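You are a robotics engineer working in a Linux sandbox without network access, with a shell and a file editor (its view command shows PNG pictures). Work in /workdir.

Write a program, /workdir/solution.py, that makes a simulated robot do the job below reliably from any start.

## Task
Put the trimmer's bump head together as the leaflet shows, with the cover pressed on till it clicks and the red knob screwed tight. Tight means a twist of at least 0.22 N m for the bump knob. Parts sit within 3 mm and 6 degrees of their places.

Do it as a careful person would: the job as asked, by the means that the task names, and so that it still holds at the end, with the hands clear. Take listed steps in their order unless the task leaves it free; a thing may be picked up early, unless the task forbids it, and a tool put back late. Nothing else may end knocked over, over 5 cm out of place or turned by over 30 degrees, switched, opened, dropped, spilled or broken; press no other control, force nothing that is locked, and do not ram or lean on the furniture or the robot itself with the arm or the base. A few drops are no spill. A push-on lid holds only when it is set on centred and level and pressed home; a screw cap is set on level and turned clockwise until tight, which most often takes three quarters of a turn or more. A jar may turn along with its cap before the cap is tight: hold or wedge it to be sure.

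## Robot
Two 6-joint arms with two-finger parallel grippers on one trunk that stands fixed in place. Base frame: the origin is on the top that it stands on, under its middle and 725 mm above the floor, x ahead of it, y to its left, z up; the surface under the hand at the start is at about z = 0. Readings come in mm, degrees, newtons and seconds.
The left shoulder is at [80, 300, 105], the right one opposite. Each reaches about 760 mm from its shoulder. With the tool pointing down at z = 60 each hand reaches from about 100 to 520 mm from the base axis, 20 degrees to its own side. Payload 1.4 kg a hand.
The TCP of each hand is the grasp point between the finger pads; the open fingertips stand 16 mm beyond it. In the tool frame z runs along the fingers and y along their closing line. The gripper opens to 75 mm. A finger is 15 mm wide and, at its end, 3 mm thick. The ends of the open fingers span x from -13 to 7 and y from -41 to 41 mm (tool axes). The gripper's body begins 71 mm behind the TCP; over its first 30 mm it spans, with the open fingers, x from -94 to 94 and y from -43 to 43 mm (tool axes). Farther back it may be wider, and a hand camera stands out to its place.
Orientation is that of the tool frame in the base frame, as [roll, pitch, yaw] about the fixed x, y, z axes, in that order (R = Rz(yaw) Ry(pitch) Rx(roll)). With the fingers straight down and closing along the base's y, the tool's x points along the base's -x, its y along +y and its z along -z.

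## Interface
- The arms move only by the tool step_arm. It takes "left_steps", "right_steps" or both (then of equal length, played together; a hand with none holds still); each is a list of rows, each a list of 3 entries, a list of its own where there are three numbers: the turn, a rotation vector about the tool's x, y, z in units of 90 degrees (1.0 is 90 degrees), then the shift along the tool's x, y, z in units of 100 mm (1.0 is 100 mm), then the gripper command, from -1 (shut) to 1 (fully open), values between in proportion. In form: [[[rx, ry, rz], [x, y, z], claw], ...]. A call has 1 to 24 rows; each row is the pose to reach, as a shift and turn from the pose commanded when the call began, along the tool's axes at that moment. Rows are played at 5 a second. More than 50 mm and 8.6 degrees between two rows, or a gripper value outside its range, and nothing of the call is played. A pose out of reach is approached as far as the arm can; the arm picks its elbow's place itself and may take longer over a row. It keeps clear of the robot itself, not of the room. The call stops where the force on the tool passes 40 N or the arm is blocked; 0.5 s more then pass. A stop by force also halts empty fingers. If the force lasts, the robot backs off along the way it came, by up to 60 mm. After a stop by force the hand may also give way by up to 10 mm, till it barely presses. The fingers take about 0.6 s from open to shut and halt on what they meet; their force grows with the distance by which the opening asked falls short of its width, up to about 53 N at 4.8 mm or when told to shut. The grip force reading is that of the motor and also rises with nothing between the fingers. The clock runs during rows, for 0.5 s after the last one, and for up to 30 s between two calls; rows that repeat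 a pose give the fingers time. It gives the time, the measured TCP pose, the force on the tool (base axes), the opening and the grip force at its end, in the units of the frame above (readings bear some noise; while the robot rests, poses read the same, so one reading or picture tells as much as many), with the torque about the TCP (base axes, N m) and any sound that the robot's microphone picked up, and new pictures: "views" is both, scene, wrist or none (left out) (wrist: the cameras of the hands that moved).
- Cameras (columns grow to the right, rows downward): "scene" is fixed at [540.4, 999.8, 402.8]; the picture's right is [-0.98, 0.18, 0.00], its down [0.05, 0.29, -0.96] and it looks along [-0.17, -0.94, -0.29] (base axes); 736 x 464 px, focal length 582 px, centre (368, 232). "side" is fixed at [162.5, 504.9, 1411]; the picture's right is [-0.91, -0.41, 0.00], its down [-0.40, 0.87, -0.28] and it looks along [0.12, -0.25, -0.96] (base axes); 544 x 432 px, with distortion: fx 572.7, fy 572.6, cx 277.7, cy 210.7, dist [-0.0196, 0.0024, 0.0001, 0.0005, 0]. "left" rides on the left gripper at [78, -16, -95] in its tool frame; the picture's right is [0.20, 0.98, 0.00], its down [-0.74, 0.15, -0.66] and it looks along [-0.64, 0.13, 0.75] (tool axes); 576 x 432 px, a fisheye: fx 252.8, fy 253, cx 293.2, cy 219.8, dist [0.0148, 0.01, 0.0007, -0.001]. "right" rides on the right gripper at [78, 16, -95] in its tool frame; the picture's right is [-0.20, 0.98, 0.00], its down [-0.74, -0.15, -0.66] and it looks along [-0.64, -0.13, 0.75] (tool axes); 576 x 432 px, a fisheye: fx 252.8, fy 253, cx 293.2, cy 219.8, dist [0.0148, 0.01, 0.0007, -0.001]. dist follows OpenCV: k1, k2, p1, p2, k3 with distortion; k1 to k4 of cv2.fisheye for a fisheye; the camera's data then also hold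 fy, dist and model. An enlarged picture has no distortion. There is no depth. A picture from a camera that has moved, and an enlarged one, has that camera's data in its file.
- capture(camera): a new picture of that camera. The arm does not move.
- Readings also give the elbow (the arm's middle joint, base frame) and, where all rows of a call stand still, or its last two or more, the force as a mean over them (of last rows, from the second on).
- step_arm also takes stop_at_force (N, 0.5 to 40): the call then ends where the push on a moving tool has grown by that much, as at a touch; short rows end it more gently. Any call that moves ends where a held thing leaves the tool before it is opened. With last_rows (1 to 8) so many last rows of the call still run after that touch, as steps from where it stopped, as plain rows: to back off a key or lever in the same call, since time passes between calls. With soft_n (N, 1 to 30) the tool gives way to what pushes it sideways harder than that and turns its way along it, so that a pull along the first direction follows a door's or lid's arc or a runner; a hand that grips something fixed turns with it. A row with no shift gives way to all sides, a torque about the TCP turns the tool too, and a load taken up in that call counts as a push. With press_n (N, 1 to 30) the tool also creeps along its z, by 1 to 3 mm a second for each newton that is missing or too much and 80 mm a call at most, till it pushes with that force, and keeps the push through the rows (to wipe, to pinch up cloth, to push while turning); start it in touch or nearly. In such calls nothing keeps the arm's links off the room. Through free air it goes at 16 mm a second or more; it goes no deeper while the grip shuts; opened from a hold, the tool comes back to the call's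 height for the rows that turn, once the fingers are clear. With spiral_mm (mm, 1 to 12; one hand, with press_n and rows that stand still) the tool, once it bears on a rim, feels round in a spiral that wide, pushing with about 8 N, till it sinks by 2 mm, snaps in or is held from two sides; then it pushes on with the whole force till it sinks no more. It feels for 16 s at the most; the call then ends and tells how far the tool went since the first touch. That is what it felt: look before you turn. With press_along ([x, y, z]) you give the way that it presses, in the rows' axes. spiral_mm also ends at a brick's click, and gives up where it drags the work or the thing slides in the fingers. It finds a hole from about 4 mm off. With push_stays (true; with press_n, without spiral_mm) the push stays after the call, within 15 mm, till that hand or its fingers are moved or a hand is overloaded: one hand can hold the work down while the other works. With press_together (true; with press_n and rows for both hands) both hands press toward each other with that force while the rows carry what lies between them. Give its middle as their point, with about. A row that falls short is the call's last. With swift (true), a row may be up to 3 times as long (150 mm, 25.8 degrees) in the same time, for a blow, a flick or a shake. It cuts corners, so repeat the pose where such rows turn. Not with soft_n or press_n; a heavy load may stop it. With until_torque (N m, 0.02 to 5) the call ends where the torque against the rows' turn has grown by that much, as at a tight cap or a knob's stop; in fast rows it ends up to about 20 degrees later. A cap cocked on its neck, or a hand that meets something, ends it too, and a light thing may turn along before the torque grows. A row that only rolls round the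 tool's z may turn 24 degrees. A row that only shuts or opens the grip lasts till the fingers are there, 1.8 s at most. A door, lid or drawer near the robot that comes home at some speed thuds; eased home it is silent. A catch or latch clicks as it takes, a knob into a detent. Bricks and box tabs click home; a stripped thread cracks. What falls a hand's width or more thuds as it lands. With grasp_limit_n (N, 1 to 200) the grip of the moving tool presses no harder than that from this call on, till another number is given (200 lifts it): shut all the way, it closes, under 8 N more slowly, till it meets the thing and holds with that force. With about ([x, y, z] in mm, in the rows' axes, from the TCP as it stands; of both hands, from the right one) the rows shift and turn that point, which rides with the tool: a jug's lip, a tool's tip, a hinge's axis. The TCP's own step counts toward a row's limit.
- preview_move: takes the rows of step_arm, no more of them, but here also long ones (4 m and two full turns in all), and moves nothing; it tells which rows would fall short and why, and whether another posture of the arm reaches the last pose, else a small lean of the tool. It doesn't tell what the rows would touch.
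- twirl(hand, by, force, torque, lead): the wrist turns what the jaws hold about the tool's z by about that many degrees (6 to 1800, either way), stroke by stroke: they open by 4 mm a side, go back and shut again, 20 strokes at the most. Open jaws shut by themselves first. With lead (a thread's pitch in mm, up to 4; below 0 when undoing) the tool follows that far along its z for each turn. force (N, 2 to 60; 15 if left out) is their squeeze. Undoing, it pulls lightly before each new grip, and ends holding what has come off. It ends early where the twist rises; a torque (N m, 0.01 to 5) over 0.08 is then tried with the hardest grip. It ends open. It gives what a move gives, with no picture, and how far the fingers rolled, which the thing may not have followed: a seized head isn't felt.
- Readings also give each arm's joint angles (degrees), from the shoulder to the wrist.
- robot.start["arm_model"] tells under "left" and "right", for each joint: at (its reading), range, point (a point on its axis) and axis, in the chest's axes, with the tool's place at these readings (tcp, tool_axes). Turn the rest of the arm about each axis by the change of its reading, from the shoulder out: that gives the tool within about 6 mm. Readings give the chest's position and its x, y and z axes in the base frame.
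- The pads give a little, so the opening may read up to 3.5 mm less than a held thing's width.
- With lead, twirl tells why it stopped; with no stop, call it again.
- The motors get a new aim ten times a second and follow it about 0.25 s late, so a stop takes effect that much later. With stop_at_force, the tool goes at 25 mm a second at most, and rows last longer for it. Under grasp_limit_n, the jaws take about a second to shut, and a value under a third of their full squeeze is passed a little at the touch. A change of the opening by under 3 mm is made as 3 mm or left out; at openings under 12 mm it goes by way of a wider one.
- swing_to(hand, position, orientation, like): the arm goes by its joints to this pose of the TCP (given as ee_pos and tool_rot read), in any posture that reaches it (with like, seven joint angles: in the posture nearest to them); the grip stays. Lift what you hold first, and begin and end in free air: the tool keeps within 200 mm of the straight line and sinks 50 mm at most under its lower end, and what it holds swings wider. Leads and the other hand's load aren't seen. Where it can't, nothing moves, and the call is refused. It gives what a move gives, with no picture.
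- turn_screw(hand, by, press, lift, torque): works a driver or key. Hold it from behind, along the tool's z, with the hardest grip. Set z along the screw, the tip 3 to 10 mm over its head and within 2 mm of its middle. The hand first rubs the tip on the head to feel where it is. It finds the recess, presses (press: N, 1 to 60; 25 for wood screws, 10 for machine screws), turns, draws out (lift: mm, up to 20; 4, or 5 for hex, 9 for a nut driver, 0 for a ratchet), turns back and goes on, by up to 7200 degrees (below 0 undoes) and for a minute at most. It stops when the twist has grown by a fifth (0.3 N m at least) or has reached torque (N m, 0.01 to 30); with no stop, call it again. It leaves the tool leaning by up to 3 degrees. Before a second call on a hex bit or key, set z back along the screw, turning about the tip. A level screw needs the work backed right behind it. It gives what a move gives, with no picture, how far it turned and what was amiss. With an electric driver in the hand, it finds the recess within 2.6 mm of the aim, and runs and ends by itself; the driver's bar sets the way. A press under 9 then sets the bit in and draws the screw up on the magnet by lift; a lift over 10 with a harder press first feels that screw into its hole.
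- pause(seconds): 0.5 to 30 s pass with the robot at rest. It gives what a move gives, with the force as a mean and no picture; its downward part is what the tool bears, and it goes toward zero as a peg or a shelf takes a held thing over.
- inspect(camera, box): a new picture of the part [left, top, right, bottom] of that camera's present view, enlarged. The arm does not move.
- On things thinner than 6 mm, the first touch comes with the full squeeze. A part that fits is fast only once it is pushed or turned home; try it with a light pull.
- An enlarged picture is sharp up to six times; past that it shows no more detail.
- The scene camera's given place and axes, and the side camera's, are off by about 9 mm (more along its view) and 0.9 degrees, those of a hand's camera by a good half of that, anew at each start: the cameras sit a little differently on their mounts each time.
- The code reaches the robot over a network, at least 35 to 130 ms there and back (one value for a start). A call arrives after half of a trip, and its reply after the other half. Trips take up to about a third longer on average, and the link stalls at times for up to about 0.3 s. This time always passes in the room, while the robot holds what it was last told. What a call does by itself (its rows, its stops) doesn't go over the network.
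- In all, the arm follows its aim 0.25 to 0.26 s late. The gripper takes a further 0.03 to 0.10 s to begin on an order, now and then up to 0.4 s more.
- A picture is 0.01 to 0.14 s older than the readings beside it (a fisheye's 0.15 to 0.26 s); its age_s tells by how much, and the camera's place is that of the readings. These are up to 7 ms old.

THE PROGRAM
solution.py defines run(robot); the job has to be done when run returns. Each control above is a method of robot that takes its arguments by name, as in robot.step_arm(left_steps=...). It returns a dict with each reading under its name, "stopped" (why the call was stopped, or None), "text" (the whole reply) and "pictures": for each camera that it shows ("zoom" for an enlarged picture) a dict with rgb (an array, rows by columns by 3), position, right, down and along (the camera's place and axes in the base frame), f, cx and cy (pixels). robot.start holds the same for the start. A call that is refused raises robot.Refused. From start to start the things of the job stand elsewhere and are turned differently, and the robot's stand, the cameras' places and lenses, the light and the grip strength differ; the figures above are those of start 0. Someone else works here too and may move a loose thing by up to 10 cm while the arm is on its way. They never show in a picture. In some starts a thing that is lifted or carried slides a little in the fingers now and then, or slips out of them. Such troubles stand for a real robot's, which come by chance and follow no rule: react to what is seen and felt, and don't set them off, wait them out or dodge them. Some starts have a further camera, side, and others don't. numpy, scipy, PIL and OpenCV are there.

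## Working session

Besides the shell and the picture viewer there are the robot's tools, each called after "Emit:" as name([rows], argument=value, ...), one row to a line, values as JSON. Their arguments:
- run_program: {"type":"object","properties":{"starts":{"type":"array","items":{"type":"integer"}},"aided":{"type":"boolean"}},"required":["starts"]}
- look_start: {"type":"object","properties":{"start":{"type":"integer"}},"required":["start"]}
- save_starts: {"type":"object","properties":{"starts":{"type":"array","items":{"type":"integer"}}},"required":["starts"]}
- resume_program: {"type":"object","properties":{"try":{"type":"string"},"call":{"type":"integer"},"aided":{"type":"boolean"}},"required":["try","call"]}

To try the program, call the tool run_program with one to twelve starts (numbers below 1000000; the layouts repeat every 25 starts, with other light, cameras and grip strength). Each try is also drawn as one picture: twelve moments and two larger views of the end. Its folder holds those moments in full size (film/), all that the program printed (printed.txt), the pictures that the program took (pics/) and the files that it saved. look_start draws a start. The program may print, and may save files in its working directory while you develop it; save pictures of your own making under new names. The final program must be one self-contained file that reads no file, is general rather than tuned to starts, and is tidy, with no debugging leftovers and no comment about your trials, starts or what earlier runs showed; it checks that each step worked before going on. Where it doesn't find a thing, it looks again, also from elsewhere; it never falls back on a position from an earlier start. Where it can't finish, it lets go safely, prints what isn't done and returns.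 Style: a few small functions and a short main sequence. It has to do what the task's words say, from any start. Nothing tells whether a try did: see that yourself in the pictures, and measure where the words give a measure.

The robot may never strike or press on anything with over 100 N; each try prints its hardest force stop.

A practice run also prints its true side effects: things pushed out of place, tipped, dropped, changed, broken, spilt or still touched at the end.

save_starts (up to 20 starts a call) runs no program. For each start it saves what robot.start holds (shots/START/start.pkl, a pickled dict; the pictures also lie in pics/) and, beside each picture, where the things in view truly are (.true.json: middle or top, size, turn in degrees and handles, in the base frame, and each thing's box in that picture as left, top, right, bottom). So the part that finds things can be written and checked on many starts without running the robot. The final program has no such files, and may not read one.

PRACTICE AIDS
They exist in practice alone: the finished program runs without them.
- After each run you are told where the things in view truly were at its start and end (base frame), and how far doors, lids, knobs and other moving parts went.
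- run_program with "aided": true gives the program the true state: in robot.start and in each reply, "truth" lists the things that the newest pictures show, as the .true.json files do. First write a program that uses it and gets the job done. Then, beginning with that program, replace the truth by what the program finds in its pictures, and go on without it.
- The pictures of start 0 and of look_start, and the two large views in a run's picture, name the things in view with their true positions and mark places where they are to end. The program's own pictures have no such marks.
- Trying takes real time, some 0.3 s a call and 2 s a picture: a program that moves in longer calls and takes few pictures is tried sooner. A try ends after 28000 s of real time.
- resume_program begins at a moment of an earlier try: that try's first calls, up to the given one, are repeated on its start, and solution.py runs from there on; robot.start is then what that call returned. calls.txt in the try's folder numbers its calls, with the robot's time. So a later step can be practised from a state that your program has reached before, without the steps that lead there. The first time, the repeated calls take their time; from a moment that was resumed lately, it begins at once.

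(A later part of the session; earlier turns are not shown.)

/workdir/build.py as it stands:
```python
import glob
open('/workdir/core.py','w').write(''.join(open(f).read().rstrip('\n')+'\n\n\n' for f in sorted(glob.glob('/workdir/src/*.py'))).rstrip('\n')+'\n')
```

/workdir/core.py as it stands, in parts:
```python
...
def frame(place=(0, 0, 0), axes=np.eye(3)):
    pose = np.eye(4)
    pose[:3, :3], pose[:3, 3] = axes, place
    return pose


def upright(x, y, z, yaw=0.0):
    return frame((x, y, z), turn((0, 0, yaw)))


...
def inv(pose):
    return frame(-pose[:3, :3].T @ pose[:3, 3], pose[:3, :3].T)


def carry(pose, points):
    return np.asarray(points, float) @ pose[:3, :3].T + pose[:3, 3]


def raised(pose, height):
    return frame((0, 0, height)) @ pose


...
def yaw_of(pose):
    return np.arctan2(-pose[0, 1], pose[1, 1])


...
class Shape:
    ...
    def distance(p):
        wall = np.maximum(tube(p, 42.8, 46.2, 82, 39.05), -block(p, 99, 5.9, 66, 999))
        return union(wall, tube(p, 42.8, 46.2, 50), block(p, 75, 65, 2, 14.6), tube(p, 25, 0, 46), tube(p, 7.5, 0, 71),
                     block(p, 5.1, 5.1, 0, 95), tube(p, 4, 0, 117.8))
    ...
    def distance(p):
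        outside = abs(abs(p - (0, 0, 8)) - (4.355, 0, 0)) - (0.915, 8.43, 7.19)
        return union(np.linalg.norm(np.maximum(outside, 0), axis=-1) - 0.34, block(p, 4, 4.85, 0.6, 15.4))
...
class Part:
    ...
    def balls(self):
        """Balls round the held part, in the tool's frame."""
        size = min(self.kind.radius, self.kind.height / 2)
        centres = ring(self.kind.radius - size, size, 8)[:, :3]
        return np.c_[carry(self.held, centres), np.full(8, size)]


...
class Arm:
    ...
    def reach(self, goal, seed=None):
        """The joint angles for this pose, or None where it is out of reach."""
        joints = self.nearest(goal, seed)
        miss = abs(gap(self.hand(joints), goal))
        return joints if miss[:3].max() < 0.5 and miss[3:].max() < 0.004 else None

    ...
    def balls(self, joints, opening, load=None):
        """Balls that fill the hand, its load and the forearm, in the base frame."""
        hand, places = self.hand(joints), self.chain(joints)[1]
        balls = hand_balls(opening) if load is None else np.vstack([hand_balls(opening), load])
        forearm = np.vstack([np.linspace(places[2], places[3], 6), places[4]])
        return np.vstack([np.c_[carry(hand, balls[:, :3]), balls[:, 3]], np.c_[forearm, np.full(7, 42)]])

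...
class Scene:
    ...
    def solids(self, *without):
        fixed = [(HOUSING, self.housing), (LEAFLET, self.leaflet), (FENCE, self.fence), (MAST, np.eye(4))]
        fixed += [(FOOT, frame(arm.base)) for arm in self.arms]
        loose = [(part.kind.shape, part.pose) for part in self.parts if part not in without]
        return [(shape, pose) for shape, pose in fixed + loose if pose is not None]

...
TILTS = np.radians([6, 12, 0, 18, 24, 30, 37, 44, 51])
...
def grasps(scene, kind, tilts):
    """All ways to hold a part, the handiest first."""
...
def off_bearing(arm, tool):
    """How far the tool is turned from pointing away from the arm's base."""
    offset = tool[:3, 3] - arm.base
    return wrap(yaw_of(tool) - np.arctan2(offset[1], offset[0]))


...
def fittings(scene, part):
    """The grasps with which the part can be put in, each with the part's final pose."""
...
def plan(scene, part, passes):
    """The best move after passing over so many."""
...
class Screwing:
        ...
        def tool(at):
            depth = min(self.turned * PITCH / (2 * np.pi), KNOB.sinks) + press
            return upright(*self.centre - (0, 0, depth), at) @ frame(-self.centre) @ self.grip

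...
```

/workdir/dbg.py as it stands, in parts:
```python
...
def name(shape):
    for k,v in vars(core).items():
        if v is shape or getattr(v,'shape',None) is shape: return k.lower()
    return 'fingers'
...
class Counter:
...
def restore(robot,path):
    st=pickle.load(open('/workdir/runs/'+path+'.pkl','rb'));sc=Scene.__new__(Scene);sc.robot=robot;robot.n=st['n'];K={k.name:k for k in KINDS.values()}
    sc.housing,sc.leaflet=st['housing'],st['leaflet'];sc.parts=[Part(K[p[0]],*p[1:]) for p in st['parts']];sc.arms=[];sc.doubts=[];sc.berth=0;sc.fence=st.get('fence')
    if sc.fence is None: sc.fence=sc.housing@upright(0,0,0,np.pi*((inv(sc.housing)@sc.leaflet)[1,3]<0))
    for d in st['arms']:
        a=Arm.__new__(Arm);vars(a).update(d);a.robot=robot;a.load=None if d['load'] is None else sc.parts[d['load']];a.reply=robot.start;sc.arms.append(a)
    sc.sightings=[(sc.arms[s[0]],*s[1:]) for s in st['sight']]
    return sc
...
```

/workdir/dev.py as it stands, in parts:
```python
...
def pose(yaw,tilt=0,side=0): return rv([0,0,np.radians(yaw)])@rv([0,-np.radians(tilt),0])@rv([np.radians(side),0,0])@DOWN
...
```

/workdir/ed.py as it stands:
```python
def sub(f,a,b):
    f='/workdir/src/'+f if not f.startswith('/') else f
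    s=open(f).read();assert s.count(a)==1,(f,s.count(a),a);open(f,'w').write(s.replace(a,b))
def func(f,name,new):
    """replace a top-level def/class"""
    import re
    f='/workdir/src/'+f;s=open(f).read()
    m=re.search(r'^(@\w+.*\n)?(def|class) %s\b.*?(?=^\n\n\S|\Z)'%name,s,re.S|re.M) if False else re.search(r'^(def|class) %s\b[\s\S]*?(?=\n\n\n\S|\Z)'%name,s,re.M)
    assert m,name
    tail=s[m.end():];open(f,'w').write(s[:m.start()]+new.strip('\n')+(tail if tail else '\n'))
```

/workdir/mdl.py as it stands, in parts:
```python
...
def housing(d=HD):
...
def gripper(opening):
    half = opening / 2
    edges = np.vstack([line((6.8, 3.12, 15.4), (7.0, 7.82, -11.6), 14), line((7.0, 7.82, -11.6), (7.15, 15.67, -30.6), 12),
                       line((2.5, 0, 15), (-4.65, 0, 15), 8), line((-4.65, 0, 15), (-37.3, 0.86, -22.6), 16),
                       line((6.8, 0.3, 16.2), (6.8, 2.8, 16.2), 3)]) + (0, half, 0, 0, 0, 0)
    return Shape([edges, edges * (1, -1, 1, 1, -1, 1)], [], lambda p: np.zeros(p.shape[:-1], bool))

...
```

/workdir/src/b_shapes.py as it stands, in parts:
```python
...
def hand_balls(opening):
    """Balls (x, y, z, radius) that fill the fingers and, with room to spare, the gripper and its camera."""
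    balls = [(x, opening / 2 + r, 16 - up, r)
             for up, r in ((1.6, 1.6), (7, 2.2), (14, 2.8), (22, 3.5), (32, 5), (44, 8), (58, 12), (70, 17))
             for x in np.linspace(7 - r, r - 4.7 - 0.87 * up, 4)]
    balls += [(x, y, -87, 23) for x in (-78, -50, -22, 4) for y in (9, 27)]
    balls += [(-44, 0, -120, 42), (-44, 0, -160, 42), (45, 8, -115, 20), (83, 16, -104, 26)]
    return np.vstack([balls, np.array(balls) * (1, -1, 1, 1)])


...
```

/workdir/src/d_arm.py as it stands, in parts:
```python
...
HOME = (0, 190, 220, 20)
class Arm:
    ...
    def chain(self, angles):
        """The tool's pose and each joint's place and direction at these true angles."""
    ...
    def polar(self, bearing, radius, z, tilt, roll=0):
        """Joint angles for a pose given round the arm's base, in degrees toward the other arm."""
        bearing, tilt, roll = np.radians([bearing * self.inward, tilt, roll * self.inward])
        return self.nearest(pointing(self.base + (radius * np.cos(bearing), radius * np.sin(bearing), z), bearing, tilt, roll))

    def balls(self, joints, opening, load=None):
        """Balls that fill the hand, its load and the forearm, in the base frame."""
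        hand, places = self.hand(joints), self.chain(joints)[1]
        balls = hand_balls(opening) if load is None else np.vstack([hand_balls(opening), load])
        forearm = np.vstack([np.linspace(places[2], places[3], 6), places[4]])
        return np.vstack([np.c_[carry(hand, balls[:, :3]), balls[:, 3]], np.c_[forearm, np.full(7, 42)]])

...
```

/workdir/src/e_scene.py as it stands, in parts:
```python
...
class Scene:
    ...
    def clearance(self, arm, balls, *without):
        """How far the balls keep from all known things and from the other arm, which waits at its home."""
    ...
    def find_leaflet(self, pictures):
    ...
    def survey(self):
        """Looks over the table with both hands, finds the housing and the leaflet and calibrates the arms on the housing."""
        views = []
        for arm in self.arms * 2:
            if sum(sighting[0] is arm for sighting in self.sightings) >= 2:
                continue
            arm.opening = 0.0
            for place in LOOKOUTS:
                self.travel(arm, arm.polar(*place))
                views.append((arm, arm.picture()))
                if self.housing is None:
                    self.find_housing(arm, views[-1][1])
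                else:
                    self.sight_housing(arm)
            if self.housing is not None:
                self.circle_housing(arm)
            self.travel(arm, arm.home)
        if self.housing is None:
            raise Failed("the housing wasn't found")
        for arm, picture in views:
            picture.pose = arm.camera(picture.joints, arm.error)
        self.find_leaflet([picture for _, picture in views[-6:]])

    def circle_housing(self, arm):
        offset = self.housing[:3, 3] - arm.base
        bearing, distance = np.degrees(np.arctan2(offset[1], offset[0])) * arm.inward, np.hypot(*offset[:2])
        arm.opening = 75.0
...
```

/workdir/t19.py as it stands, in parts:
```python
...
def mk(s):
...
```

View /workdir/runs/049_start124/film.png

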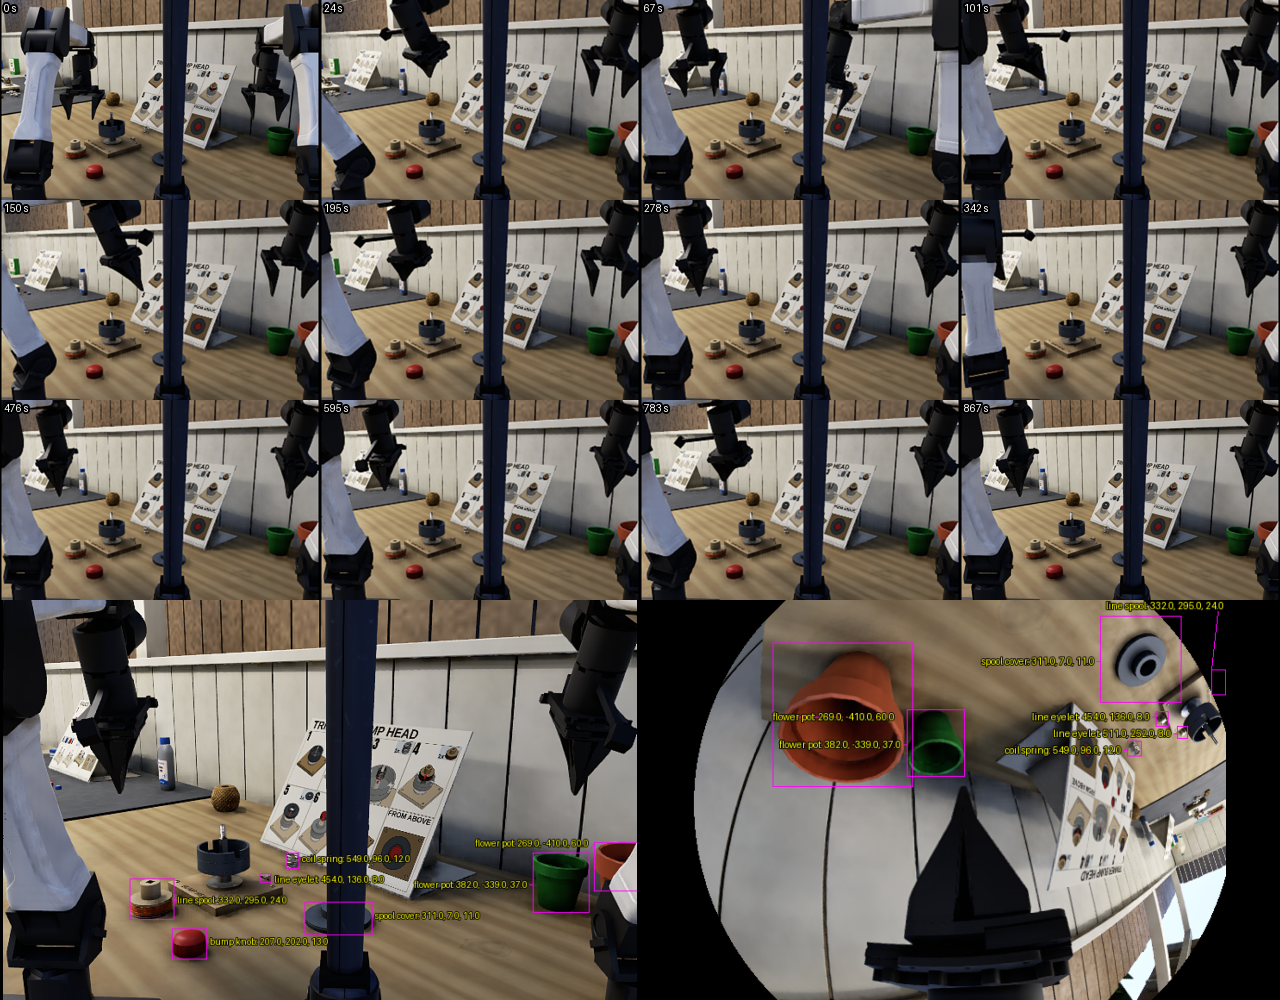

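```bash
cd /workdir && cat > t36.py <<'E'
import dbg,sys
from core import *
class R: start={};n=0
sc=dbg.restore(R(),sys.argv[1]);p=sc.parts[int(sys.argv[2])]
print(p.kind.name,p.pose[:2,3],'housing',sc.housing[:2,3].round(),np.degrees(yaw_of(sc.housing)).round(),'in housing',carry(inv(sc.housing),p.pose[:3,3]).round(),np.degrees(yaw_of(inv(sc.housing)@p.pose)).round())
print('  fittings',[(g.arm.side[0],g.width,int(np.degrees(np.arccos(min(1,-g.tool[2,2])))+.5)) for g,_ in fittings(sc,p)])
for g in grasps(sc,p.kind,TILTS):
    for yaw in np.arange(p.kind.symmetry)*2*np.pi/p.kind.symmetry:
        t=p.pose@upright(0,0,0,yaw)@g.tool
        if abs(off_bearing(g.arm,t))>1.9: continue
        j=g.arm.reach(t);h=g.arm.reach(raised(t,g.rise+12));l=g.arm.reach(raised(t,-5))
        if j is None: continue
        b=g.arm.balls(j,g.wide);r=[]
        for sh,po in sc.solids(p):
            d=sh.distance(carry(inv(po),b[:,:3]))-b[:,3];k=d.argmin();r.append((int(d.min().round()),dbg.name(sh),carry(inv(t),b[k,:3]).round().tolist(),float(b[k,3])))
        print('   ',g.arm.side,g.width,np.degrees(np.arccos(min(1,-g.tool[2,2]))).round(),min(r),h is not None,l is not None,np.degrees(off_bearing(g.arm,t)).round())
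E
python3 t36.py 049_start124/install0_65 0; grep -n "fit eyelet 0.[4-9]" runs/049_start124/dbg.txt | cut -c1-120 | tail -22
```

```text
eyelet [454.9 132.5] housing [411. 199.] 45.0 in housing [-16. -78.   0.] 11.0
  fittings [('l', 18, 6), ('l', 18, 6), ('l', 12, 6), ('l', 12, 6), ('l', 18, 12), ('l', 18, 12), ('l', 12, 12), ('l', 12, 12), ('l', 18, 0), ('l', 18, 0), ('l', 12, 0), ('l', 12, 0), ('l', 18, 18), ('l', 18, 18), ('l', 12, 18), ('l', 12, 18), ('l', 18, 24), ('l', 18, 24), ('l', 12, 24), ('l', 12, 24)]
    left 18 6.0 (-17, 'housing', [-23.0, 35.0, -54.0], 17.0) True True 80.0
    left 18 6.0 (-8, 'housing', [-10.0, -35.0, -54.0], 17.0) True True -100.0
    left 12 6.0 (-5, 'housing', [83.0, 16.0, -104.0], 26.0) True True -10.0
    left 18 12.0 (-15, 'housing', [-23.0, 35.0, -54.0], 17.0) True True 80.0
    left 18 12.0 (-12, 'housing', [-10.0, -35.0, -54.0], 17.0) True True -100.0
    left 12 12.0 (-3, 'housing', [83.0, 16.0, -104.0], 26.0) True True -10.0
    left 18 0.0 (-18, 'housing', [-49.0, 35.0, -54.0], 17.0) True True 80.0
    left 18 0.0 (-6, 'housing', [-4.0, -20.0, 14.0], 1.6) True True -100.0
    left 12 0.0 (-12, 'housing', [83.0, 16.0, -104.0], 26.0) True True -10.0
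    left 18 18.0 (-12, 'housing', [-23.0, 35.0, -54.0], 17.0) True True 80.0
    left 18 18.0 (-16, 'housing', [-10.0, -35.0, -54.0], 17.0) True True -100.0
    left 12 18.0 (-12, 'housing', [83.0, 16.0, -104.0], 26.0) True True -10.0
    left 18 24.0 (-10, 'housing', [-43.0, 30.0, -42.0], 12.0) True True 80.0
    left 18 24.0 (-18, 'housing', [-10.0, -35.0, -54.0], 17.0) True True -101.0
    left 12 24.0 (-17, 'housing', [83.0, 16.0, -104.0], 26.0) True True -10.0
    left 18 30.0 (-8, 'housing', [-36.0, 35.0, -54.0], 17.0) True True 81.0
    left 18 30.0 (-17, 'housing', [-10.0, -35.0, -54.0], 17.0) True True -101.0
    left 12 30.0 (-11, 'housing', [-10.0, 32.0, -54.0], 17.0) True True -10.0
    left 18 37.0 (-5, 'housing', [5.0, 20.0, 14.0], 1.6) True True 81.0
    left 18 37.0 (-16, 'housing', [-23.0, -35.0, -54.0], 17.0) True True -101.0
    right 18 37.0 (-5, 'housing', [5.0, 20.0, 14.0], 1.6) True True 9.0
    left 12 37.0 (-19, 'housing', [-10.0, 32.0, -54.0], 17.0) True True -10.0
    left 18 44.0 (-5, 'housing', [5.0, 20.0, 14.0], 1.6) True True 81.0
    right 18 44.0 (-5, 'housing', [5.0, 20.0, 14.0], 1.6) True True 9.0
    left 12 44.0 (-24, 'housing', [4.0, 27.0, -87.0], 23.0) True True -10.0
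    left 18 51.0 (-8, 'cover', [83.0, 16.0, -104.0], 26.0) True True 81.0
    right 18 51.0 (-8, 'cover', [83.0, 16.0, -104.0], 26.0) True True 9.0
    left 12 51.0 (-22, 'housing', [4.0, 27.0, -87.0], 23.0) True True -10.0
271:[255] fit eyelet 0.45/0.62 [514.7 255.3   0.7] moved [8.7 1.3 0.7] [  0.1   0.1 -75.2] even 0.45
280:[264] fit eyelet 0.45/0.14 [484.  191.1  -0.3] moved [-13.   15.1  -0.3] [-0.   0.  52.9] even 0.42
282:[266] fit eyelet 0.72/0.33 [509.5 208.6  -0.1] moved [ 15.5 -15.4  -0.1] [-0.   0.  -7.1] even 0.54
285:[269] fit eyelet 0.51/0.98 [508.6 255.    2. ] moved [14.6 -2.   2. ] [  0.1   0.2 -75.2] even 0.52
317:[301] fit eyelet 0.40/0.26 [326.7  -8.8   0.2] moved [-5.3  4.2  0.2] [-0.   0.  76.1] even 0.31
329:[313] fit eyelet 0.43/0.96 [511.6 252.9   1.4] moved [ 5.6 -1.1  1.4] [ -0.1   0.3 -73.7] even 0.41
345:[329] fit eyelet 0.43/0.31 [221.2 197.3   0. ] moved [-8.8  0.3  0. ] [ -0.    0.  -91.6] even 0.42
350:[334] fit eyelet 0.46/0.95 [510.9 259.    1.9] moved [ 4.9 -1.   1.9] [  0.    0.1 -75.4] even 0.46
390:[374] fit eyelet 0.47/0.96 [454.3 132.4   3. ] moved [ 5.3 -1.6  3. ] [-0.1  0.1 56.8] even 0.47
405:[387] fit eyelet 0.46/0.13 [484.2 190.7  -0.1] moved [-12.8  14.7  -0.1] [-0.   0.  52.9] even 0.43
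410:[392] fit eyelet 0.76/0.32 [511.5 208.1   0. ] moved [ 17.5 -15.9   0. ] [ 0.  -0.  -7.1] even 0.59
415:[397] fit eyelet 0.48/0.99 [508.5 254.8   2.2] moved [5.5 3.8 2.2] [  0.1   0.3 -75.3] even 0.48
423:[405] fit eyelet 0.42/0.91 [452.3 131.2   3.4] moved [-2.7 -2.8  3.4] [-0.1  0.1 56.7] even 0.41
455:[435] fit eyelet 0.45/0.97 [456.1 133.    1.8] moved [ -4.9 -19.    1.8] [ 0.  -0.1 56.7] even 0.48
464:[442] fit eyelet 0.40/0.42 [515.1 254.8   0.1] moved [9.1 3.8 0.1] [  0.    0.  -75.1] even 0.44
475:[453] fit eyelet 0.82/0.29 [507.5 209.2  -0.1] moved [ 13.5 -14.8  -0.1] [ 0.  -0.  -6.8] even 0.75
477:[455] fit eyelet 0.50/0.98 [508.7 255.    2.1] moved [5.7 1.  2.1] [  0.1   0.2 -75.3] even 0.51
490:[468] fit eyelet 0.40/0.92 [452.6 130.8   3.5] moved [ 0.6 -3.2  3.5] [-0.1  0.1 56.6] even 0.40
499:[475] fit eyelet 0.43/0.56 [514.8 254.6   0.8] moved [8.8 3.6 0.8] [  0.   -0.  -75.7] even 0.44
510:[486] fit eyelet 0.76/0.32 [511.6 207.9  -0. ] moved [ 17.6 -16.1  -0. ] [-0.   0.  -7.3] even 0.58
513:[489] fit eyelet 0.51/0.99 [508.6 254.8   1.9] moved [2.6 0.8 1.9] [  0.1   0.2 -75.3] even 0.51
526:[502] fit eyelet 0.41/0.91 [453.1 131.4   3.2] moved [ 1.1 -2.6  3.2] [-0.2  0.  56.7] even 0.40
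```

```bash
cd /workdir && ls runs/049_start124/film | head -20; python3 - <<'E'
import cv2,glob,numpy as np
fs=sorted(glob.glob('runs/049_start124/film/*'))
ims=[cv2.imread(f) for f in fs];print(ims[0].shape)
out=[]
for i in (3,5,10,1):
    im=ims[i];h,w=im.shape[:2];c=im[0:int(h*.5),int(w*.05):int(w*.55)]
    c=(255*(c/255.)**0.6).astype('uint8')
    out.append(cv2.resize(c,(640,400),interpolation=cv2.INTER_CUBIC))
cv2.imwrite('tmp/v.png',np.vstack([np.hstack(out[:2]),np.hstack(out[2:])]))
E
```

```text
00_0s.png
01_24s.png
02_67s.png
03_101s.png
04_150s.png
05_195s.png
06_278s.png
07_342s.png
08_476s.png
09_595s.png
10_783s.png
11_867s.png
(400, 640, 3)
```

View /workdir/tmp/v.png

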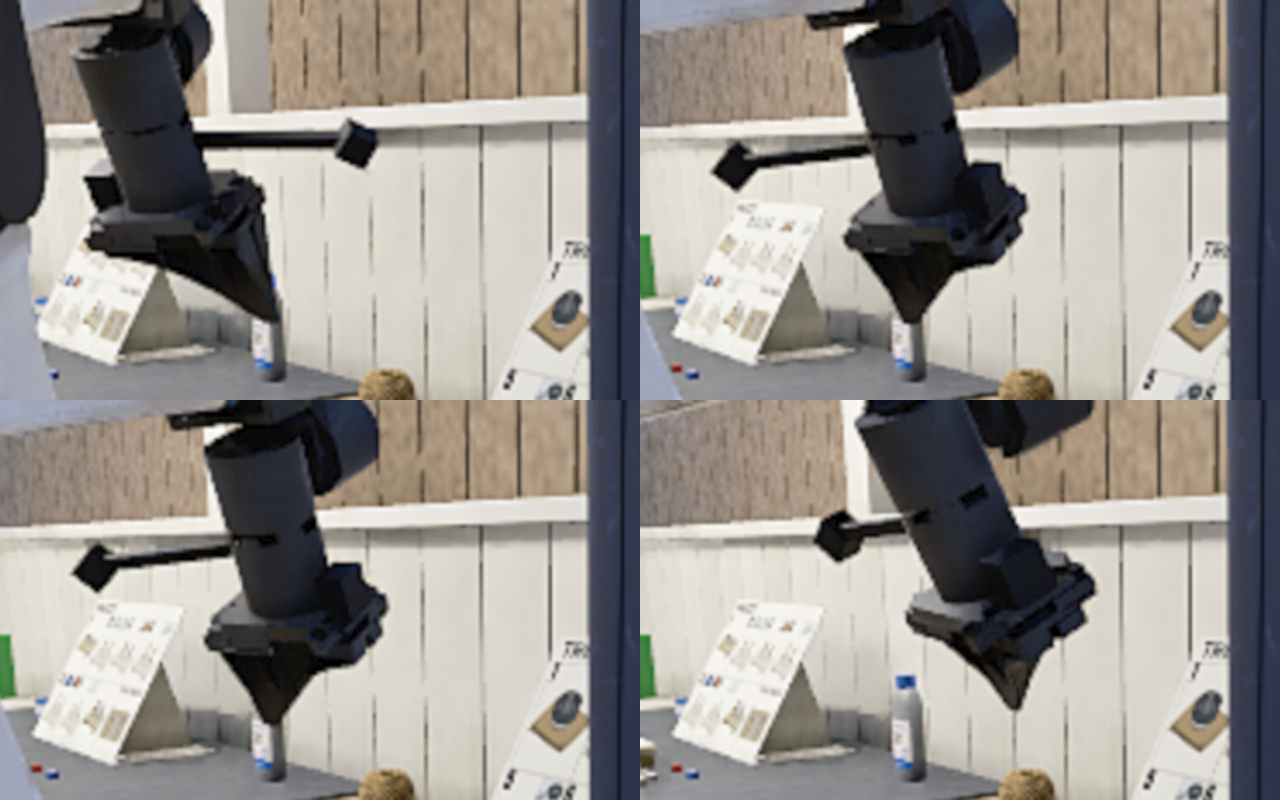

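```bash
cd /workdir && cat > e1.py <<'E'
from ed import *
sub('b_shapes.py','''    """Balls (x, y, z, radius) that fill the fingers and, with room to spare, the gripper and its camera."""''','''    """Balls (x, y, z, radius) that fill the fingers and, with room to spare, the gripper."""''')
sub('b_shapes.py',"[(-44, 0, -120, 42), (-44, 0, -160, 42), (45, 8, -115, 20), (83, 16, -104, 26)]","[(-44, 0, -120, 42), (-44, 0, -160, 42)]")
sub('d_arm.py','''        """Balls that fill the hand, its load and the forearm, in the base frame."""
        hand, places = self.hand(joints), self.chain(joints)[1]
        balls = hand_balls(opening) if load is None else np.vstack([hand_balls(opening), load])
''','''        """Balls that fill the hand, its camera and load, and the forearm, in the base frame."""
        hand, places = self.hand(joints), self.chain(joints)[1]
        camera = np.c_[np.linspace(carry(self.mount, (0, 0, -11)), (0, 0, -118), 7), [20] + [9] * 6]
        balls = np.vstack([camera, hand_balls(opening), *([] if load is None else [load])])
''')
sub('e_scene.py','''        self.find_leaflet([picture for _, picture in views[-6:]])
''','''        self.find_leaflet([picture for _, picture in views[-6:]])
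        for arm in self.arms:
            aside = (arm.polar(bearing, *HOME[1:]) for bearing in (-40, -20))
            arm.home = next((joints for joints in aside if self.clearance(arm, arm.balls(joints, 75)) > 45), arm.home)
''')
E
python3 e1.py && python3 build.py && python3 t36.py 049_start124/install0_65 0 | grep "left 12"; cat > t37.py <<'E'
from t19 import *
import collections
# spread of the parts round the housing in the known layouts
rows=collections.defaultdict(list)
for s in range(25):
    sc=mk(s)
    for p in sc.parts:
        q=carry(inv(sc.housing),p.pose[:3,3]);d=max(abs(q[0])-75,abs(q[1])-65)-p.kind.radius
        o=min(np.linalg.norm(p.pose[:2,3]-r.pose[:2,3])-r.kind.radius-p.kind.radius for r in sc.parts if r is not p)
        l=carry(inv(sc.leaflet),p.pose[:3,3]) if sc.leaflet is not None else (0,-999)
        rows[p.kind.name].append((d,o,np.linalg.norm(q[:2]),max(abs(l[0])-210,-96-l[1])-p.kind.radius,min(np.linalg.norm(p.pose[:2,3]-a.base[:2]) for a in sc.arms)))
for k,v in rows.items():
    v=np.array(v);print(k,'board',np.sort(v[:,0])[:5].round(),'other',np.sort(v[:,1])[:4].round(),'far',v[:,2].max().round(),'leaflet',np.sort(v[:,3])[:3].round(),'base',v[:,4].min().round(),v[:,4].max().round())
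E
python3 t37.py
```

```text
    left 12 6.0 (2, 'housing', [4.0, 18.0, 2.0], 2.8) True True -10.0
    left 12 12.0 (1, 'housing', [4.0, -9.0, -87.0], 23.0) True True -10.0
    left 12 0.0 (4, 'housing', [4.0, 18.0, 2.0], 2.8) True True -10.0
    left 12 18.0 (-1, 'housing', [4.0, -9.0, -87.0], 23.0) True True -10.0
    left 12 24.0 (-5, 'housing', [4.0, -9.0, -87.0], 23.0) True True -10.0
    left 12 30.0 (-11, 'housing', [-10.0, 32.0, -54.0], 17.0) True True -10.0
    left 12 37.0 (-19, 'housing', [-10.0, 32.0, -54.0], 17.0) True True -10.0
    left 12 44.0 (-24, 'housing', [4.0, 27.0, -87.0], 23.0) True True -10.0
    left 12 51.0 (-22, 'housing', [4.0, 27.0, -87.0], 23.0) True True -10.0
eyelet board [ 1.  7.  9. 15. 15.] other [19. 19. 28. 30.] far 360.0 leaflet [27. 49. 55.] base 142.0 494.0
spring board [ 0.  2.  6.  7. 11.] other [28. 40. 40. 40.] far 253.0 leaflet [28. 51. 60.] base 224.0 536.0
spool board [-1.  6.  9. 15. 16.] other [37. 41. 44. 51.] far 293.0 leaflet [37. 48. 66.] base 164.0 644.0
cover board [-0. 12. 30. 40. 41.] other [41. 46. 52. 58.] far 386.0 leaflet [24. 45. 45.] base 163.0 531.0
knob board [14. 16. 17. 20. 22.] other [30. 35. 46. 46.] far 307.0 leaflet [41. 65. 66.] base 148.0 541.0
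```

```bash
cd /workdir && cat > t38.py <<'E'
from t19 import *
import collections
seed=int(sys.argv[1]);rng=np.random.default_rng(seed);near=float(sys.argv[2]);N=int(sys.argv[3])
cnt=collections.Counter();fails=[]
for it in range(N):
    s=rng.integers(25);sc=mk(s);i=rng.choice([0,0,2,3,4,5]);p=sc.parts[i]
    for k,q in enumerate(sc.parts[:i]):
        q.pose=sc.housing@upright((39.9,-39.9)[k] if k<2 else 0,0,q.kind.seat);q.home=True
    while True:
        xy=sc.housing[:2,3]+rng.uniform(-330,330,2);pt=np.r_[xy,0]
        q=carry(inv(sc.housing),pt);d=np.hypot(max(abs(q[0])-75,0),max(abs(q[1])-65,0))-p.kind.radius
        o=min([np.linalg.norm(xy-r.pose[:2,3])-r.kind.radius-p.kind.radius for r in sc.parts if r is not p and not r.home]+[99])
        l=carry(inv(sc.leaflet),pt) if sc.leaflet is not None else (0,-999);l=max(abs(l[0])-210,-96-l[1])-p.kind.radius
        b=min(np.linalg.norm(xy-a.base[:2]) for a in sc.arms)
        if 0<d<near and o>19 and l>24 and 140<b<540 and np.hypot(*xy)>120 and xy[0]>0 and np.hypot(*q[:2])<330: break
    p.pose=upright(*xy,0,rng.uniform(-3.14,3.14));yaw=np.degrees(yaw_of(inv(sc.housing)@p.pose));start=p.pose.copy()
    try:
        for k in range(3):
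            m=plan(sc,p,0);b0=sc.berth if k==0 else b0;p.pose=m.goal
            if m.final: break
        cnt[p.kind.name[:3],'ok' if b0>=0 else 'tight']+=1
    except Failed:
        cnt[p.kind.name[:3],'FAIL']+=1;fails.append((s,i,start));print(s,p.kind.name,k,'in housing',q[:2].round(),round(yaw),'board %.0f other %.0f leaflet %.0f base %.0f'%(d,o,l,b),flush=True)
print(sorted(cnt.items()));pickle.dump(fails,open('tmp/fails%d.pkl'%seed,'wb'))
E
(timeout 560 python3 t38.py 1 25 130 > tmp/a.txt & timeout 560 python3 t38.py 2 400 200 > tmp/b.txt; wait); cat tmp/a.txt; echo; cat tmp/b.txt
```

```text
[(('cov', 'ok'), 23), (('eye', 'ok'), 43), (('eye', 'tight'), 3), (('kno', 'ok'), 23), (('spo', 'ok'), 19), (('spr', 'ok'), 19)]

[(('cov', 'ok'), 41), (('eye', 'ok'), 62), (('eye', 'tight'), 2), (('kno', 'ok'), 35), (('spo', 'ok'), 33), (('spr', 'ok'), 27)]
```

```bash
cd /workdir && grep -H "slip\|slid" runs/*/printed.txt | cut -c1-140; ls -d runs/0*/ | wc -l; grep -l "assembled" runs/*/printed.txt | wc -l; grep -n -B6 -A8 "slipped" runs/049_start122/dbg.txt | cut -c1-150; sed -n 200,208p runs/049_start106/calls.txt
```

```text
runs/048_start36/printed.txt:Trying again: the knob has slipped out.
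runs/048_start36/printed.txt:Trying again: the knob has slipped out.
runs/048_start36/printed.txt:Trying again: the knob has slipped out.
runs/048_start36/printed.txt:Trying again: the knob has slipped out.
runs/048_start38/printed.txt:Trying again: the cover has slipped out.
runs/049_start106/printed.txt:Trying again: the cover has slipped out.
runs/049_start122/printed.txt:Trying again: the spool has slipped out.
103
36
136-[65] seated spring 0.35 [ 0.1 -0.   3.8] [0.2 0.4 0. ] 29 29 35 35 34 19 22 22 22 17 15 14 13 12 10 11 7 7 9 8 6 5 7 7 6 7 5 5 7 6 8 8 4 3 3
137-[65] saved install3 175 real 661
138-[66] fit spool 0.33/1.00 [666.8  75.8   0.2] moved [-3.8  1.8  0.2] [ 0.   0.1 -1.8] even 0.30
139-[66] move spool left 29 51.0 False [400. -30.   0.]
140-[67] fit spool 0.33/1.00 [665.9  76.2   0.5] moved [-0.9  0.4  0.3] [ 0.1 -0.2 -0.8] even 0.31
141-[68] fit spool 0.31/1.00 [666.7  76.2   0.8] moved [0.8 0.1 0.3] [-0.3 -0.5 -0. ] even 0.32
142:[68] FAILED the spool has slipped out
143-[68] saved clear 187 real 691
144-[69] fit spool 0.21/0.95 [516.2  79.8   3.6] moved [ 4.2 -0.2  3.6] [ -0.   -0.2 -29.7] even 0.22
145-[70] fit spool 0.21/1.00 [522.7  39.9  -0.7] moved [ 1.7  1.9 -0.7] [ -0.3   0.  -16.4] even 0.22
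146-[71] fit spool 0.06/1.00 [208.1 204.7   0.4] moved [-0.9 -1.3  0.4] [ -0.    0.1 -14.9] even 0.05
147-[72] fit spool 0.21/0.97 [523.2 104.1   1.7] moved [-3.8  3.1  1.7] [ 0.2  0.1 14.2] even 0.21
148-[73] fit spool 0.35/1.00 [669.3  77.2  -0.1] moved [ 1.3  0.2 -0.1] [-0.3 -0.6 25.6] even 0.36
149-[74] fit spool 0.32/1.00 [665.4  78.4  -0.1] moved [-4.   1.3 -0.1] [ 0.1  0.  -4.3] even 0.29
150-[75] fit spool 0.33/1.00 [664.6  76.6   1. ] moved [-0.8 -1.9  1. ] [ 0.1 -0.  -1.4] even 0.30
200 324.9 s step_arm
201 326.6 s step_arm
202 328.2 s step_arm
203 328.3 s inspect
204 330.4 s step_arm
205 330.5 s capture
206 330.6 s capture
207 330.6 s capture
208 332.0 s step_arm
```

Emit:
run_program(starts=[149,132,131,108,109,110,112,113,114,115,117,118])

```text
start 149: the program ran to its end; ended at 769 s after 607 calls; force stops 0; side effects: none; picture: runs/050_start149/film.png
truly, at the start (base frame, mm): line eyelet middle [454.0, 136.0, 8.0], turned -124.0 degrees; line eyelet middle [511.0, 252.0, 8.0], turned 104.0 degrees; coil spring middle [549.0, 96.0, 12.0], turned 158.0 degrees; line spool middle [332.0, 295.0, 24.0], turned -20.0 degrees; spool cover middle [311.0, 7.0, 11.0], turned -133.0 degrees; bump knob middle [207.0, 202.0, 13.0], turned -51.0 degrees; flower pot middle [382.0, -339.0, 37.0], turned -135.0 degrees; flower pot middle [269.0, -410.0, 60.0], turned -135.0 degrees; leaflet middle [608.0, -33.0, 133.0], turned -137.0 degrees
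truly, at the end (base frame, mm): line eyelet middle [454.0, 136.0, 8.0], turned -124.0 degrees; line eyelet middle [511.0, 252.0, 8.0], turned 104.0 degrees; coil spring middle [549.0, 96.0, 12.0], turned 158.0 degrees; line spool middle [332.0, 295.0, 24.0], turned -20.0 degrees; spool cover middle [311.0, 7.0, 11.0], turned -133.0 degrees; bump knob middle [207.0, 202.0, 13.0], turned -51.0 degrees; flower pot middle [269.0, -410.0, 60.0], turned -135.0 degrees; flower pot middle [382.0, -339.0, 37.0], turned -135.0 degrees
Trying again: the eyelet isn't where it was.
Trying again: the eyelet isn't where it was.
Trying again: the eyelet isn't where it was.
Stopped: the eyelet couldn't be put in. Not done: eyelet, eyelet, spring, spool, cover, knob
real 1548

start 132: the program ran to its end; ended at 784 s after 355 calls; force stops 0; side effects: none; picture: runs/050_start132/film.png
truly, at the start (base frame, mm): line eyelet middle [277.0, 372.0, 8.0], turned 137.0 degrees; line eyelet middle [148.0, 115.0, 8.0], turned 138.0 degrees; coil spring middle [289.0, 219.0, 12.0], turned 59.0 degrees; line spool middle [9.0, 144.0, 24.0], turned -173.0 degrees; spool cover middle [115.0, -146.0, 11.0], turned -150.0 degrees; bump knob middle [166.0, 14.0, 13.0], turned -147.0 degrees; leaflet middle [487.0, 302.0, 133.0], turned -78.0 degrees; flower pot middle [530.0, -300.0, 60.0], turned -90.0 degrees; flower pot middle [560.0, -170.0, 37.0], turned -90.0 degrees
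truly, at the end (base frame, mm): line eyelet middle [200.0, 190.0, 74.0], turned 90.0 degrees; line eyelet middle [200.0, 270.0, 74.0], turned -90.0 degrees; coil spring middle [199.0, 229.0, 62.0], turned 60.0 degrees; line spool middle [200.0, 230.0, 78.0], turned -1.0 degrees; spool cover middle [115.0, -146.0, 11.0], turned -150.0 degrees; bump knob middle [166.0, 14.0, 13.0], turned -147.0 degrees; leaflet middle [487.0, 302.0, 133.0], turned -78.0 degrees; flower pot middle [530.0, -300.0, 60.0], turned -90.0 degrees
Trying again: the arm's way is blocked.
Trying again: the cover isn't where it was.
Trying again: the cover isn't where it was.
Trying again: the cover isn't where it was.
Trying again: the cover isn't where it was.
Stopped: the cover couldn't be put in. Not done: cover, knob
real 1183

start 131: the program ran to its end; ended at 712 s after 394 calls; force stops 1, the hardest at 40 N; side effects: none; picture: runs/050_start131/film.png
truly, at the start (base frame, mm): line eyelet middle [186.0, 151.0, 8.0], turned -87.0 degrees; line eyelet middle [262.0, 97.0, 8.0], turned -130.0 degrees; coil spring middle [334.0, 209.0, 12.0], turned -107.0 degrees; line spool middle [193.0, 47.0, 24.0], turned 0.0 degrees; spool cover middle [288.0, -137.0, 11.0], turned 154.0 degrees; bump knob middle [411.0, -223.0, 13.0], turned 138.0 degrees; leaflet middle [547.0, 106.0, 133.0], turned -98.0 degrees; flower pot middle [710.0, -320.0, 37.0], turned -90.0 degrees; flower pot middle [680.0, -450.0, 60.0], turned -90.0 degrees; twine ball middle [680.0, 580.0, 34.0], turned -90.0 degrees
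truly, at the end (base frame, mm): line eyelet middle [350.0, 120.0, 74.0], turned -90.0 degrees; line eyelet middle [350.0, 40.0, 74.0], turned -92.0 degrees; coil spring middle [351.0, 80.0, 62.0], turned -92.0 degrees; line spool middle [350.0, 80.0, 78.0], turned 90.0 degrees; spool cover middle [350.0, 80.0, 87.0], turned -70.0 degrees; bump knob middle [350.0, 80.0, 114.0], turned -170.0 degrees
Trying again: the cover doesn't click.
The bump head is assembled.
real 1365

start 108: the program ran to its end; ended at 621 s after 353 calls; force stops 0; side effects: none; picture: runs/050_start108/film.png
truly, at the start (base frame, mm): line eyelet middle [380.0, 235.0, 8.0], turned 172.0 degrees; line eyelet middle [436.0, -8.0, 8.0], turned -19.0 degrees; coil spring middle [438.0, 338.0, 12.0], turned 108.0 degrees; line spool middle [251.0, 1.0, 24.0], turned -115.0 degrees; spool cover middle [222.0, -157.0, 11.0], turned 140.0 degrees; bump knob middle [274.0, 101.0, 13.0], turned -25.0 degrees; flower pot middle [382.0, -410.0, 37.0], turned -135.0 degrees; flower pot middle [269.0, -481.0, 60.0], turned -135.0 degrees; leaflet middle [648.0, -30.0, 133.0], turned -137.0 degrees
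truly, at the end (base frame, mm): line eyelet middle [439.0, 156.0, 74.0], turned -136.0 degrees; line eyelet middle [382.0, 99.0, 74.0], turned 45.0 degrees; coil spring middle [410.0, 127.0, 62.0], turned 78.0 degrees; line spool middle [411.0, 127.0, 78.0], turned -135.0 degrees; spool cover middle [410.0, 127.0, 87.0], turned -178.0 degrees; bump knob middle [410.0, 127.0, 114.0], turned -32.0 degrees; flower pot middle [269.0, -481.0, 60.0], turned -135.0 degrees; flower pot middle [382.0, -410.0, 37.0], turned -135.0 degrees
The bump head is assembled.
real 1226

start 109: the program ran to its end; ended at 597 s after 333 calls; force stops 0; side effects: none; picture: runs/050_start109/film.png
truly, at the start (base frame, mm): line eyelet middle [318.0, -78.0, 8.0], turned 12.0 degrees; line eyelet middle [247.0, -16.0, 8.0], turned 84.0 degrees; coil spring middle [352.0, 264.0, 12.0], turned -148.0 degrees; line spool middle [383.0, 2.0, 24.0], turned 31.0 degrees; spool cover middle [161.0, -118.0, 11.0], turned -176.0 degrees; bump knob middle [455.0, 214.0, 13.0], turned 42.0 degrees; flower pot middle [276.0, -445.0, 37.0], turned -135.0 degrees; flower pot middle [163.0, -516.0, 60.0], turned -135.0 degrees; leaflet middle [506.0, -106.0, 133.0], turned -134.0 degrees
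truly, at the end (base frame, mm): line eyelet middle [276.0, 63.0, 74.0], turned -135.0 degrees; line eyelet middle [332.0, 120.0, 74.0], turned -135.0 degrees; coil spring middle [304.0, 91.0, 62.0], turned 166.0 degrees; line spool middle [304.0, 92.0, 78.0], turned -46.0 degrees; spool cover middle [304.0, 92.0, 87.0], turned -176.0 degrees; bump knob middle [304.0, 92.0, 114.0], turned 20.0 degrees; flower pot middle [276.0, -445.0, 37.0], turned -135.0 degrees; flower pot middle [163.0, -516.0, 60.0], turned -135.0 degrees; leaflet middle [506.0, -106.0, 133.0], turned -134.0 degrees
The bump head is assembled.
real 1136

start 110: the program ran to its end; ended at 647 s after 361 calls; force stops 0; side effects: none; picture: runs/050_start110/film.png
truly, at the start (base frame, mm): line eyelet middle [461.0, 96.0, 8.0], turned -122.0 degrees; line eyelet middle [446.0, -209.0, 8.0], turned -112.0 degrees; coil spring middle [500.0, -149.0, 12.0], turned 70.0 degrees; line spool middle [400.0, 1.0, 24.0], turned 130.0 degrees; spool cover middle [259.0, 44.0, 11.0], turned -33.0 degrees; bump knob middle [166.0, -113.0, 13.0], turned 97.0 degrees; leaflet middle [379.0, -411.0, 133.0], turned -177.0 degrees
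truly, at the end (base frame, mm): line eyelet middle [340.0, -100.0, 74.0], turned 180.0 degrees; line eyelet middle [420.0, -100.0, 74.0], turned -2.0 degrees; coil spring middle [380.0, -101.0, 62.0], turned 50.0 degrees; line spool middle [380.0, -100.0, 77.0], turned 90.0 degrees; spool cover middle [380.0, -100.0, 87.0], turned -61.0 degrees; bump knob middle [380.0, -100.0, 114.0], turned 48.0 degrees; leaflet middle [379.0, -411.0, 133.0], turned -177.0 degrees; flower pot middle [-20.0, -460.0, 37.0], turned 180.0 degrees; flower pot middle [-150.0, -430.0, 60.0], turned 180.0 degrees
The bump head is assembled.
real 1258

start 112: the program ran to its end; ended at 612 s after 340 calls; force stops 0; side effects: none; picture: runs/050_start112/film.png
truly, at the start (base frame, mm): line eyelet middle [473.0, 376.0, 8.0], turned 137.0 degrees; line eyelet middle [375.0, 104.0, 8.0], turned 163.0 degrees; coil spring middle [468.0, 159.0, 12.0], turned -112.0 degrees; line spool middle [368.0, 218.0, 24.0], turned 53.0 degrees; spool cover middle [300.0, -62.0, 11.0], turned -41.0 degrees; bump knob middle [188.0, -94.0, 13.0], turned 96.0 degrees; flower pot middle [240.0, -410.0, 37.0], turned -135.0 degrees; leaflet middle [516.0, -89.0, 133.0], turned -136.0 degrees
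truly, at the end (base frame, mm): line eyelet middle [240.0, 99.0, 74.0], turned -135.0 degrees; line eyelet middle [297.0, 155.0, 74.0], turned -136.0 degrees; coil spring middle [270.0, 127.0, 62.0], turned -138.0 degrees; line spool middle [269.0, 127.0, 78.0], turned 44.0 degrees; spool cover middle [269.0, 127.0, 87.0], turned 8.0 degrees; bump knob middle [269.0, 127.0, 114.0], turned 132.0 degrees; flower pot middle [240.0, -410.0, 37.0], turned -135.0 degrees; flower pot middle [127.0, -481.0, 60.0], turned -135.0 degrees; leaflet middle [516.0, -89.0, 133.0], turned -136.0 degrees
Trying again: the spool isn't where it was.
The bump head is assembled.
real 1199

start 113: the program ran to its end; ended at 604 s after 334 calls; force stops 0; side effects: none; picture: runs/050_start113/film.png
truly, at the start (base frame, mm): line eyelet middle [366.0, 86.0, 8.0], turned 128.0 degrees; line eyelet middle [330.0, 72.0, 8.0], turned 88.0 degrees; coil spring middle [233.0, 46.0, 12.0], turned 142.0 degrees; line spool middle [194.0, -168.0, 24.0], turned -102.0 degrees; spool cover middle [527.0, -275.0, 11.0], turned 117.0 degrees; bump knob middle [307.0, -252.0, 13.0], turned 23.0 degrees; leaflet middle [524.0, 166.0, 133.0], turned -58.0 degrees; twine ball middle [212.0, 537.0, 34.0], turned -45.0 degrees
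truly, at the end (base frame, mm): line eyelet middle [361.0, -78.0, 74.0], turned 135.0 degrees; line eyelet middle [304.0, -22.0, 74.0], turned 134.0 degrees; coil spring middle [333.0, -49.0, 62.0], turned 125.0 degrees; line spool middle [333.0, -50.0, 78.0], turned -135.0 degrees; spool cover middle [332.0, -49.0, 87.0], turned 162.0 degrees; bump knob middle [332.0, -49.0, 114.0], turned 60.0 degrees; twine ball middle [212.0, 537.0, 34.0], turned -45.0 degrees; leaflet middle [524.0, 166.0, 133.0], turned -58.0 degrees
The bump head is assembled.
real 1180

start 114: the program ran to its end; ended at 695 s after 403 calls; force stops 0; side effects: none; picture: runs/050_start114/film.png
truly, at the start (base frame, mm): line eyelet middle [412.0, 87.0, 8.0], turned -114.0 degrees; line eyelet middle [266.0, 406.0, 8.0], turned -15.0 degrees; coil spring middle [271.0, 62.0, 12.0], turned 179.0 degrees; line spool middle [562.0, 1.0, 24.0], turned -118.0 degrees; spool cover middle [303.0, -140.0, 11.0], turned 70.0 degrees; bump knob middle [385.0, 27.0, 13.0], turned -146.0 degrees; leaflet middle [635.0, 287.0, 133.0], turned -93.0 degrees; flower pot middle [680.0, -350.0, 60.0], turned -90.0 degrees; flower pot middle [710.0, -220.0, 37.0], turned -90.0 degrees
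truly, at the end (base frame, mm): line eyelet middle [350.0, 220.0, 74.0], turned -89.0 degrees; coil spring middle [351.0, 180.0, 62.0], turned -134.0 degrees; line spool middle [350.0, 180.0, 78.0], turned 179.0 degrees; spool cover middle [350.0, 180.0, 87.0], turned 86.0 degrees; bump knob middle [350.0, 180.0, 114.0], turned -105.0 degrees
Trying again: the eyelet isn't where it was.
Trying again: the knob isn't where it was.
The bump head is assembled.
real 1303

start 115: the program ran to its end; ended at 656 s after 346 calls; force stops 0; side effects: none; picture: runs/050_start115/film.png
truly, at the start (base frame, mm): line eyelet middle [218.0, 199.0, 8.0], turned 67.0 degrees; line eyelet middle [471.0, 179.0, 8.0], turned 169.0 degrees; coil spring middle [531.0, 189.0, 12.0], turned -46.0 degrees; line spool middle [258.0, 132.0, 24.0], turned 137.0 degrees; spool cover middle [211.0, -85.0, 11.0], turned 119.0 degrees; bump knob middle [507.0, 79.0, 13.0], turned 137.0 degrees; flower pot middle [346.0, -445.0, 37.0], turned -135.0 degrees; flower pot middle [233.0, -516.0, 60.0], turned -135.0 degrees; leaflet middle [603.0, -115.0, 133.0], turned -131.0 degrees
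truly, at the end (base frame, mm): line eyelet middle [403.0, 120.0, 74.0], turned -136.0 degrees; line eyelet middle [347.0, 64.0, 74.0], turned -135.0 degrees; coil spring middle [376.0, 92.0, 62.0], turned -15.0 degrees; line spool middle [375.0, 92.0, 78.0], turned 134.0 degrees; spool cover middle [375.0, 92.0, 87.0], turned 164.0 degrees; bump knob middle [375.0, 92.0, 114.0], turned 173.0 degrees; flower pot middle [233.0, -516.0, 60.0], turned -135.0 degrees; flower pot middle [346.0, -445.0, 37.0], turned -135.0 degrees
Trying again: the cover isn't where it was.
The bump head is assembled.
real 1242

start 117: the program ran to its end; ended at 580 s after 327 calls; force stops 0; side effects: none; picture: runs/050_start117/film.png
truly, at the start (base frame, mm): line eyelet middle [542.0, 319.0, 8.0], turned -90.0 degrees; line eyelet middle [450.0, 266.0, 8.0], turned 44.0 degrees; coil spring middle [596.0, 290.0, 12.0], turned -109.0 degrees; line spool middle [299.0, 288.0, 24.0], turned -1.0 degrees; spool cover middle [225.0, 172.0, 11.0], turned -15.0 degrees; bump knob middle [290.0, 16.0, 13.0], turned 81.0 degrees; flower pot middle [346.0, -375.0, 37.0], turned -135.0 degrees; flower pot middle [233.0, -445.0, 60.0], turned -135.0 degrees; leaflet middle [503.0, -131.0, 133.0], turned -145.0 degrees
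truly, at the end (base frame, mm): line eyelet middle [346.0, 135.0, 74.0], turned -135.0 degrees; line eyelet middle [403.0, 191.0, 74.0], turned 45.0 degrees; coil spring middle [376.0, 162.0, 62.0], turned -161.0 degrees; line spool middle [375.0, 162.0, 78.0], turned -45.0 degrees; spool cover middle [375.0, 163.0, 87.0], turned -15.0 degrees; bump knob middle [375.0, 163.0, 114.0], turned 102.0 degrees; flower pot middle [233.0, -445.0, 60.0], turned -135.0 degrees; flower pot middle [346.0, -375.0, 37.0], turned -135.0 degrees; leaflet middle [503.0, -131.0, 133.0], turned -145.0 degrees
The bump head is assembled.
real 1149

start 118: the program ran to its end; ended at 711 s after 382 calls; force stops 0; side effects: none; picture: runs/050_start118/film.png
truly, at the start (base frame, mm): line eyelet middle [260.0, 176.0, 8.0], turned -158.0 degrees; line eyelet middle [262.0, -84.0, 8.0], turned 65.0 degrees; coil spring middle [421.0, 34.0, 12.0], turned 125.0 degrees; line spool middle [322.0, -277.0, 24.0], turned -83.0 degrees; spool cover middle [492.0, -353.0, 11.0], turned -61.0 degrees; bump knob middle [596.0, -229.0, 13.0], turned 168.0 degrees; twine ball middle [283.0, 467.0, 34.0], turned -45.0 degrees; leaflet middle [567.0, 103.0, 133.0], turned -52.0 degrees
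truly, at the end (base frame, mm): line eyelet middle [431.0, -149.0, 74.0], turned 136.0 degrees; line eyelet middle [375.0, -92.0, 74.0], turned -48.0 degrees; coil spring middle [402.0, -120.0, 62.0], turned 123.0 degrees; line spool middle [403.0, -120.0, 78.0], turned -46.0 degrees; spool cover middle [403.0, -120.0, 87.0], turned -31.0 degrees; bump knob middle [403.0, -120.0, 114.0], turned -169.0 degrees; twine ball middle [283.0, 467.0, 34.0], turned -45.0 degrees; chrome polish bottle middle [35.0, 742.0, 85.0], turned -45.0 degrees
The bump head is assembled.
real 1368
```

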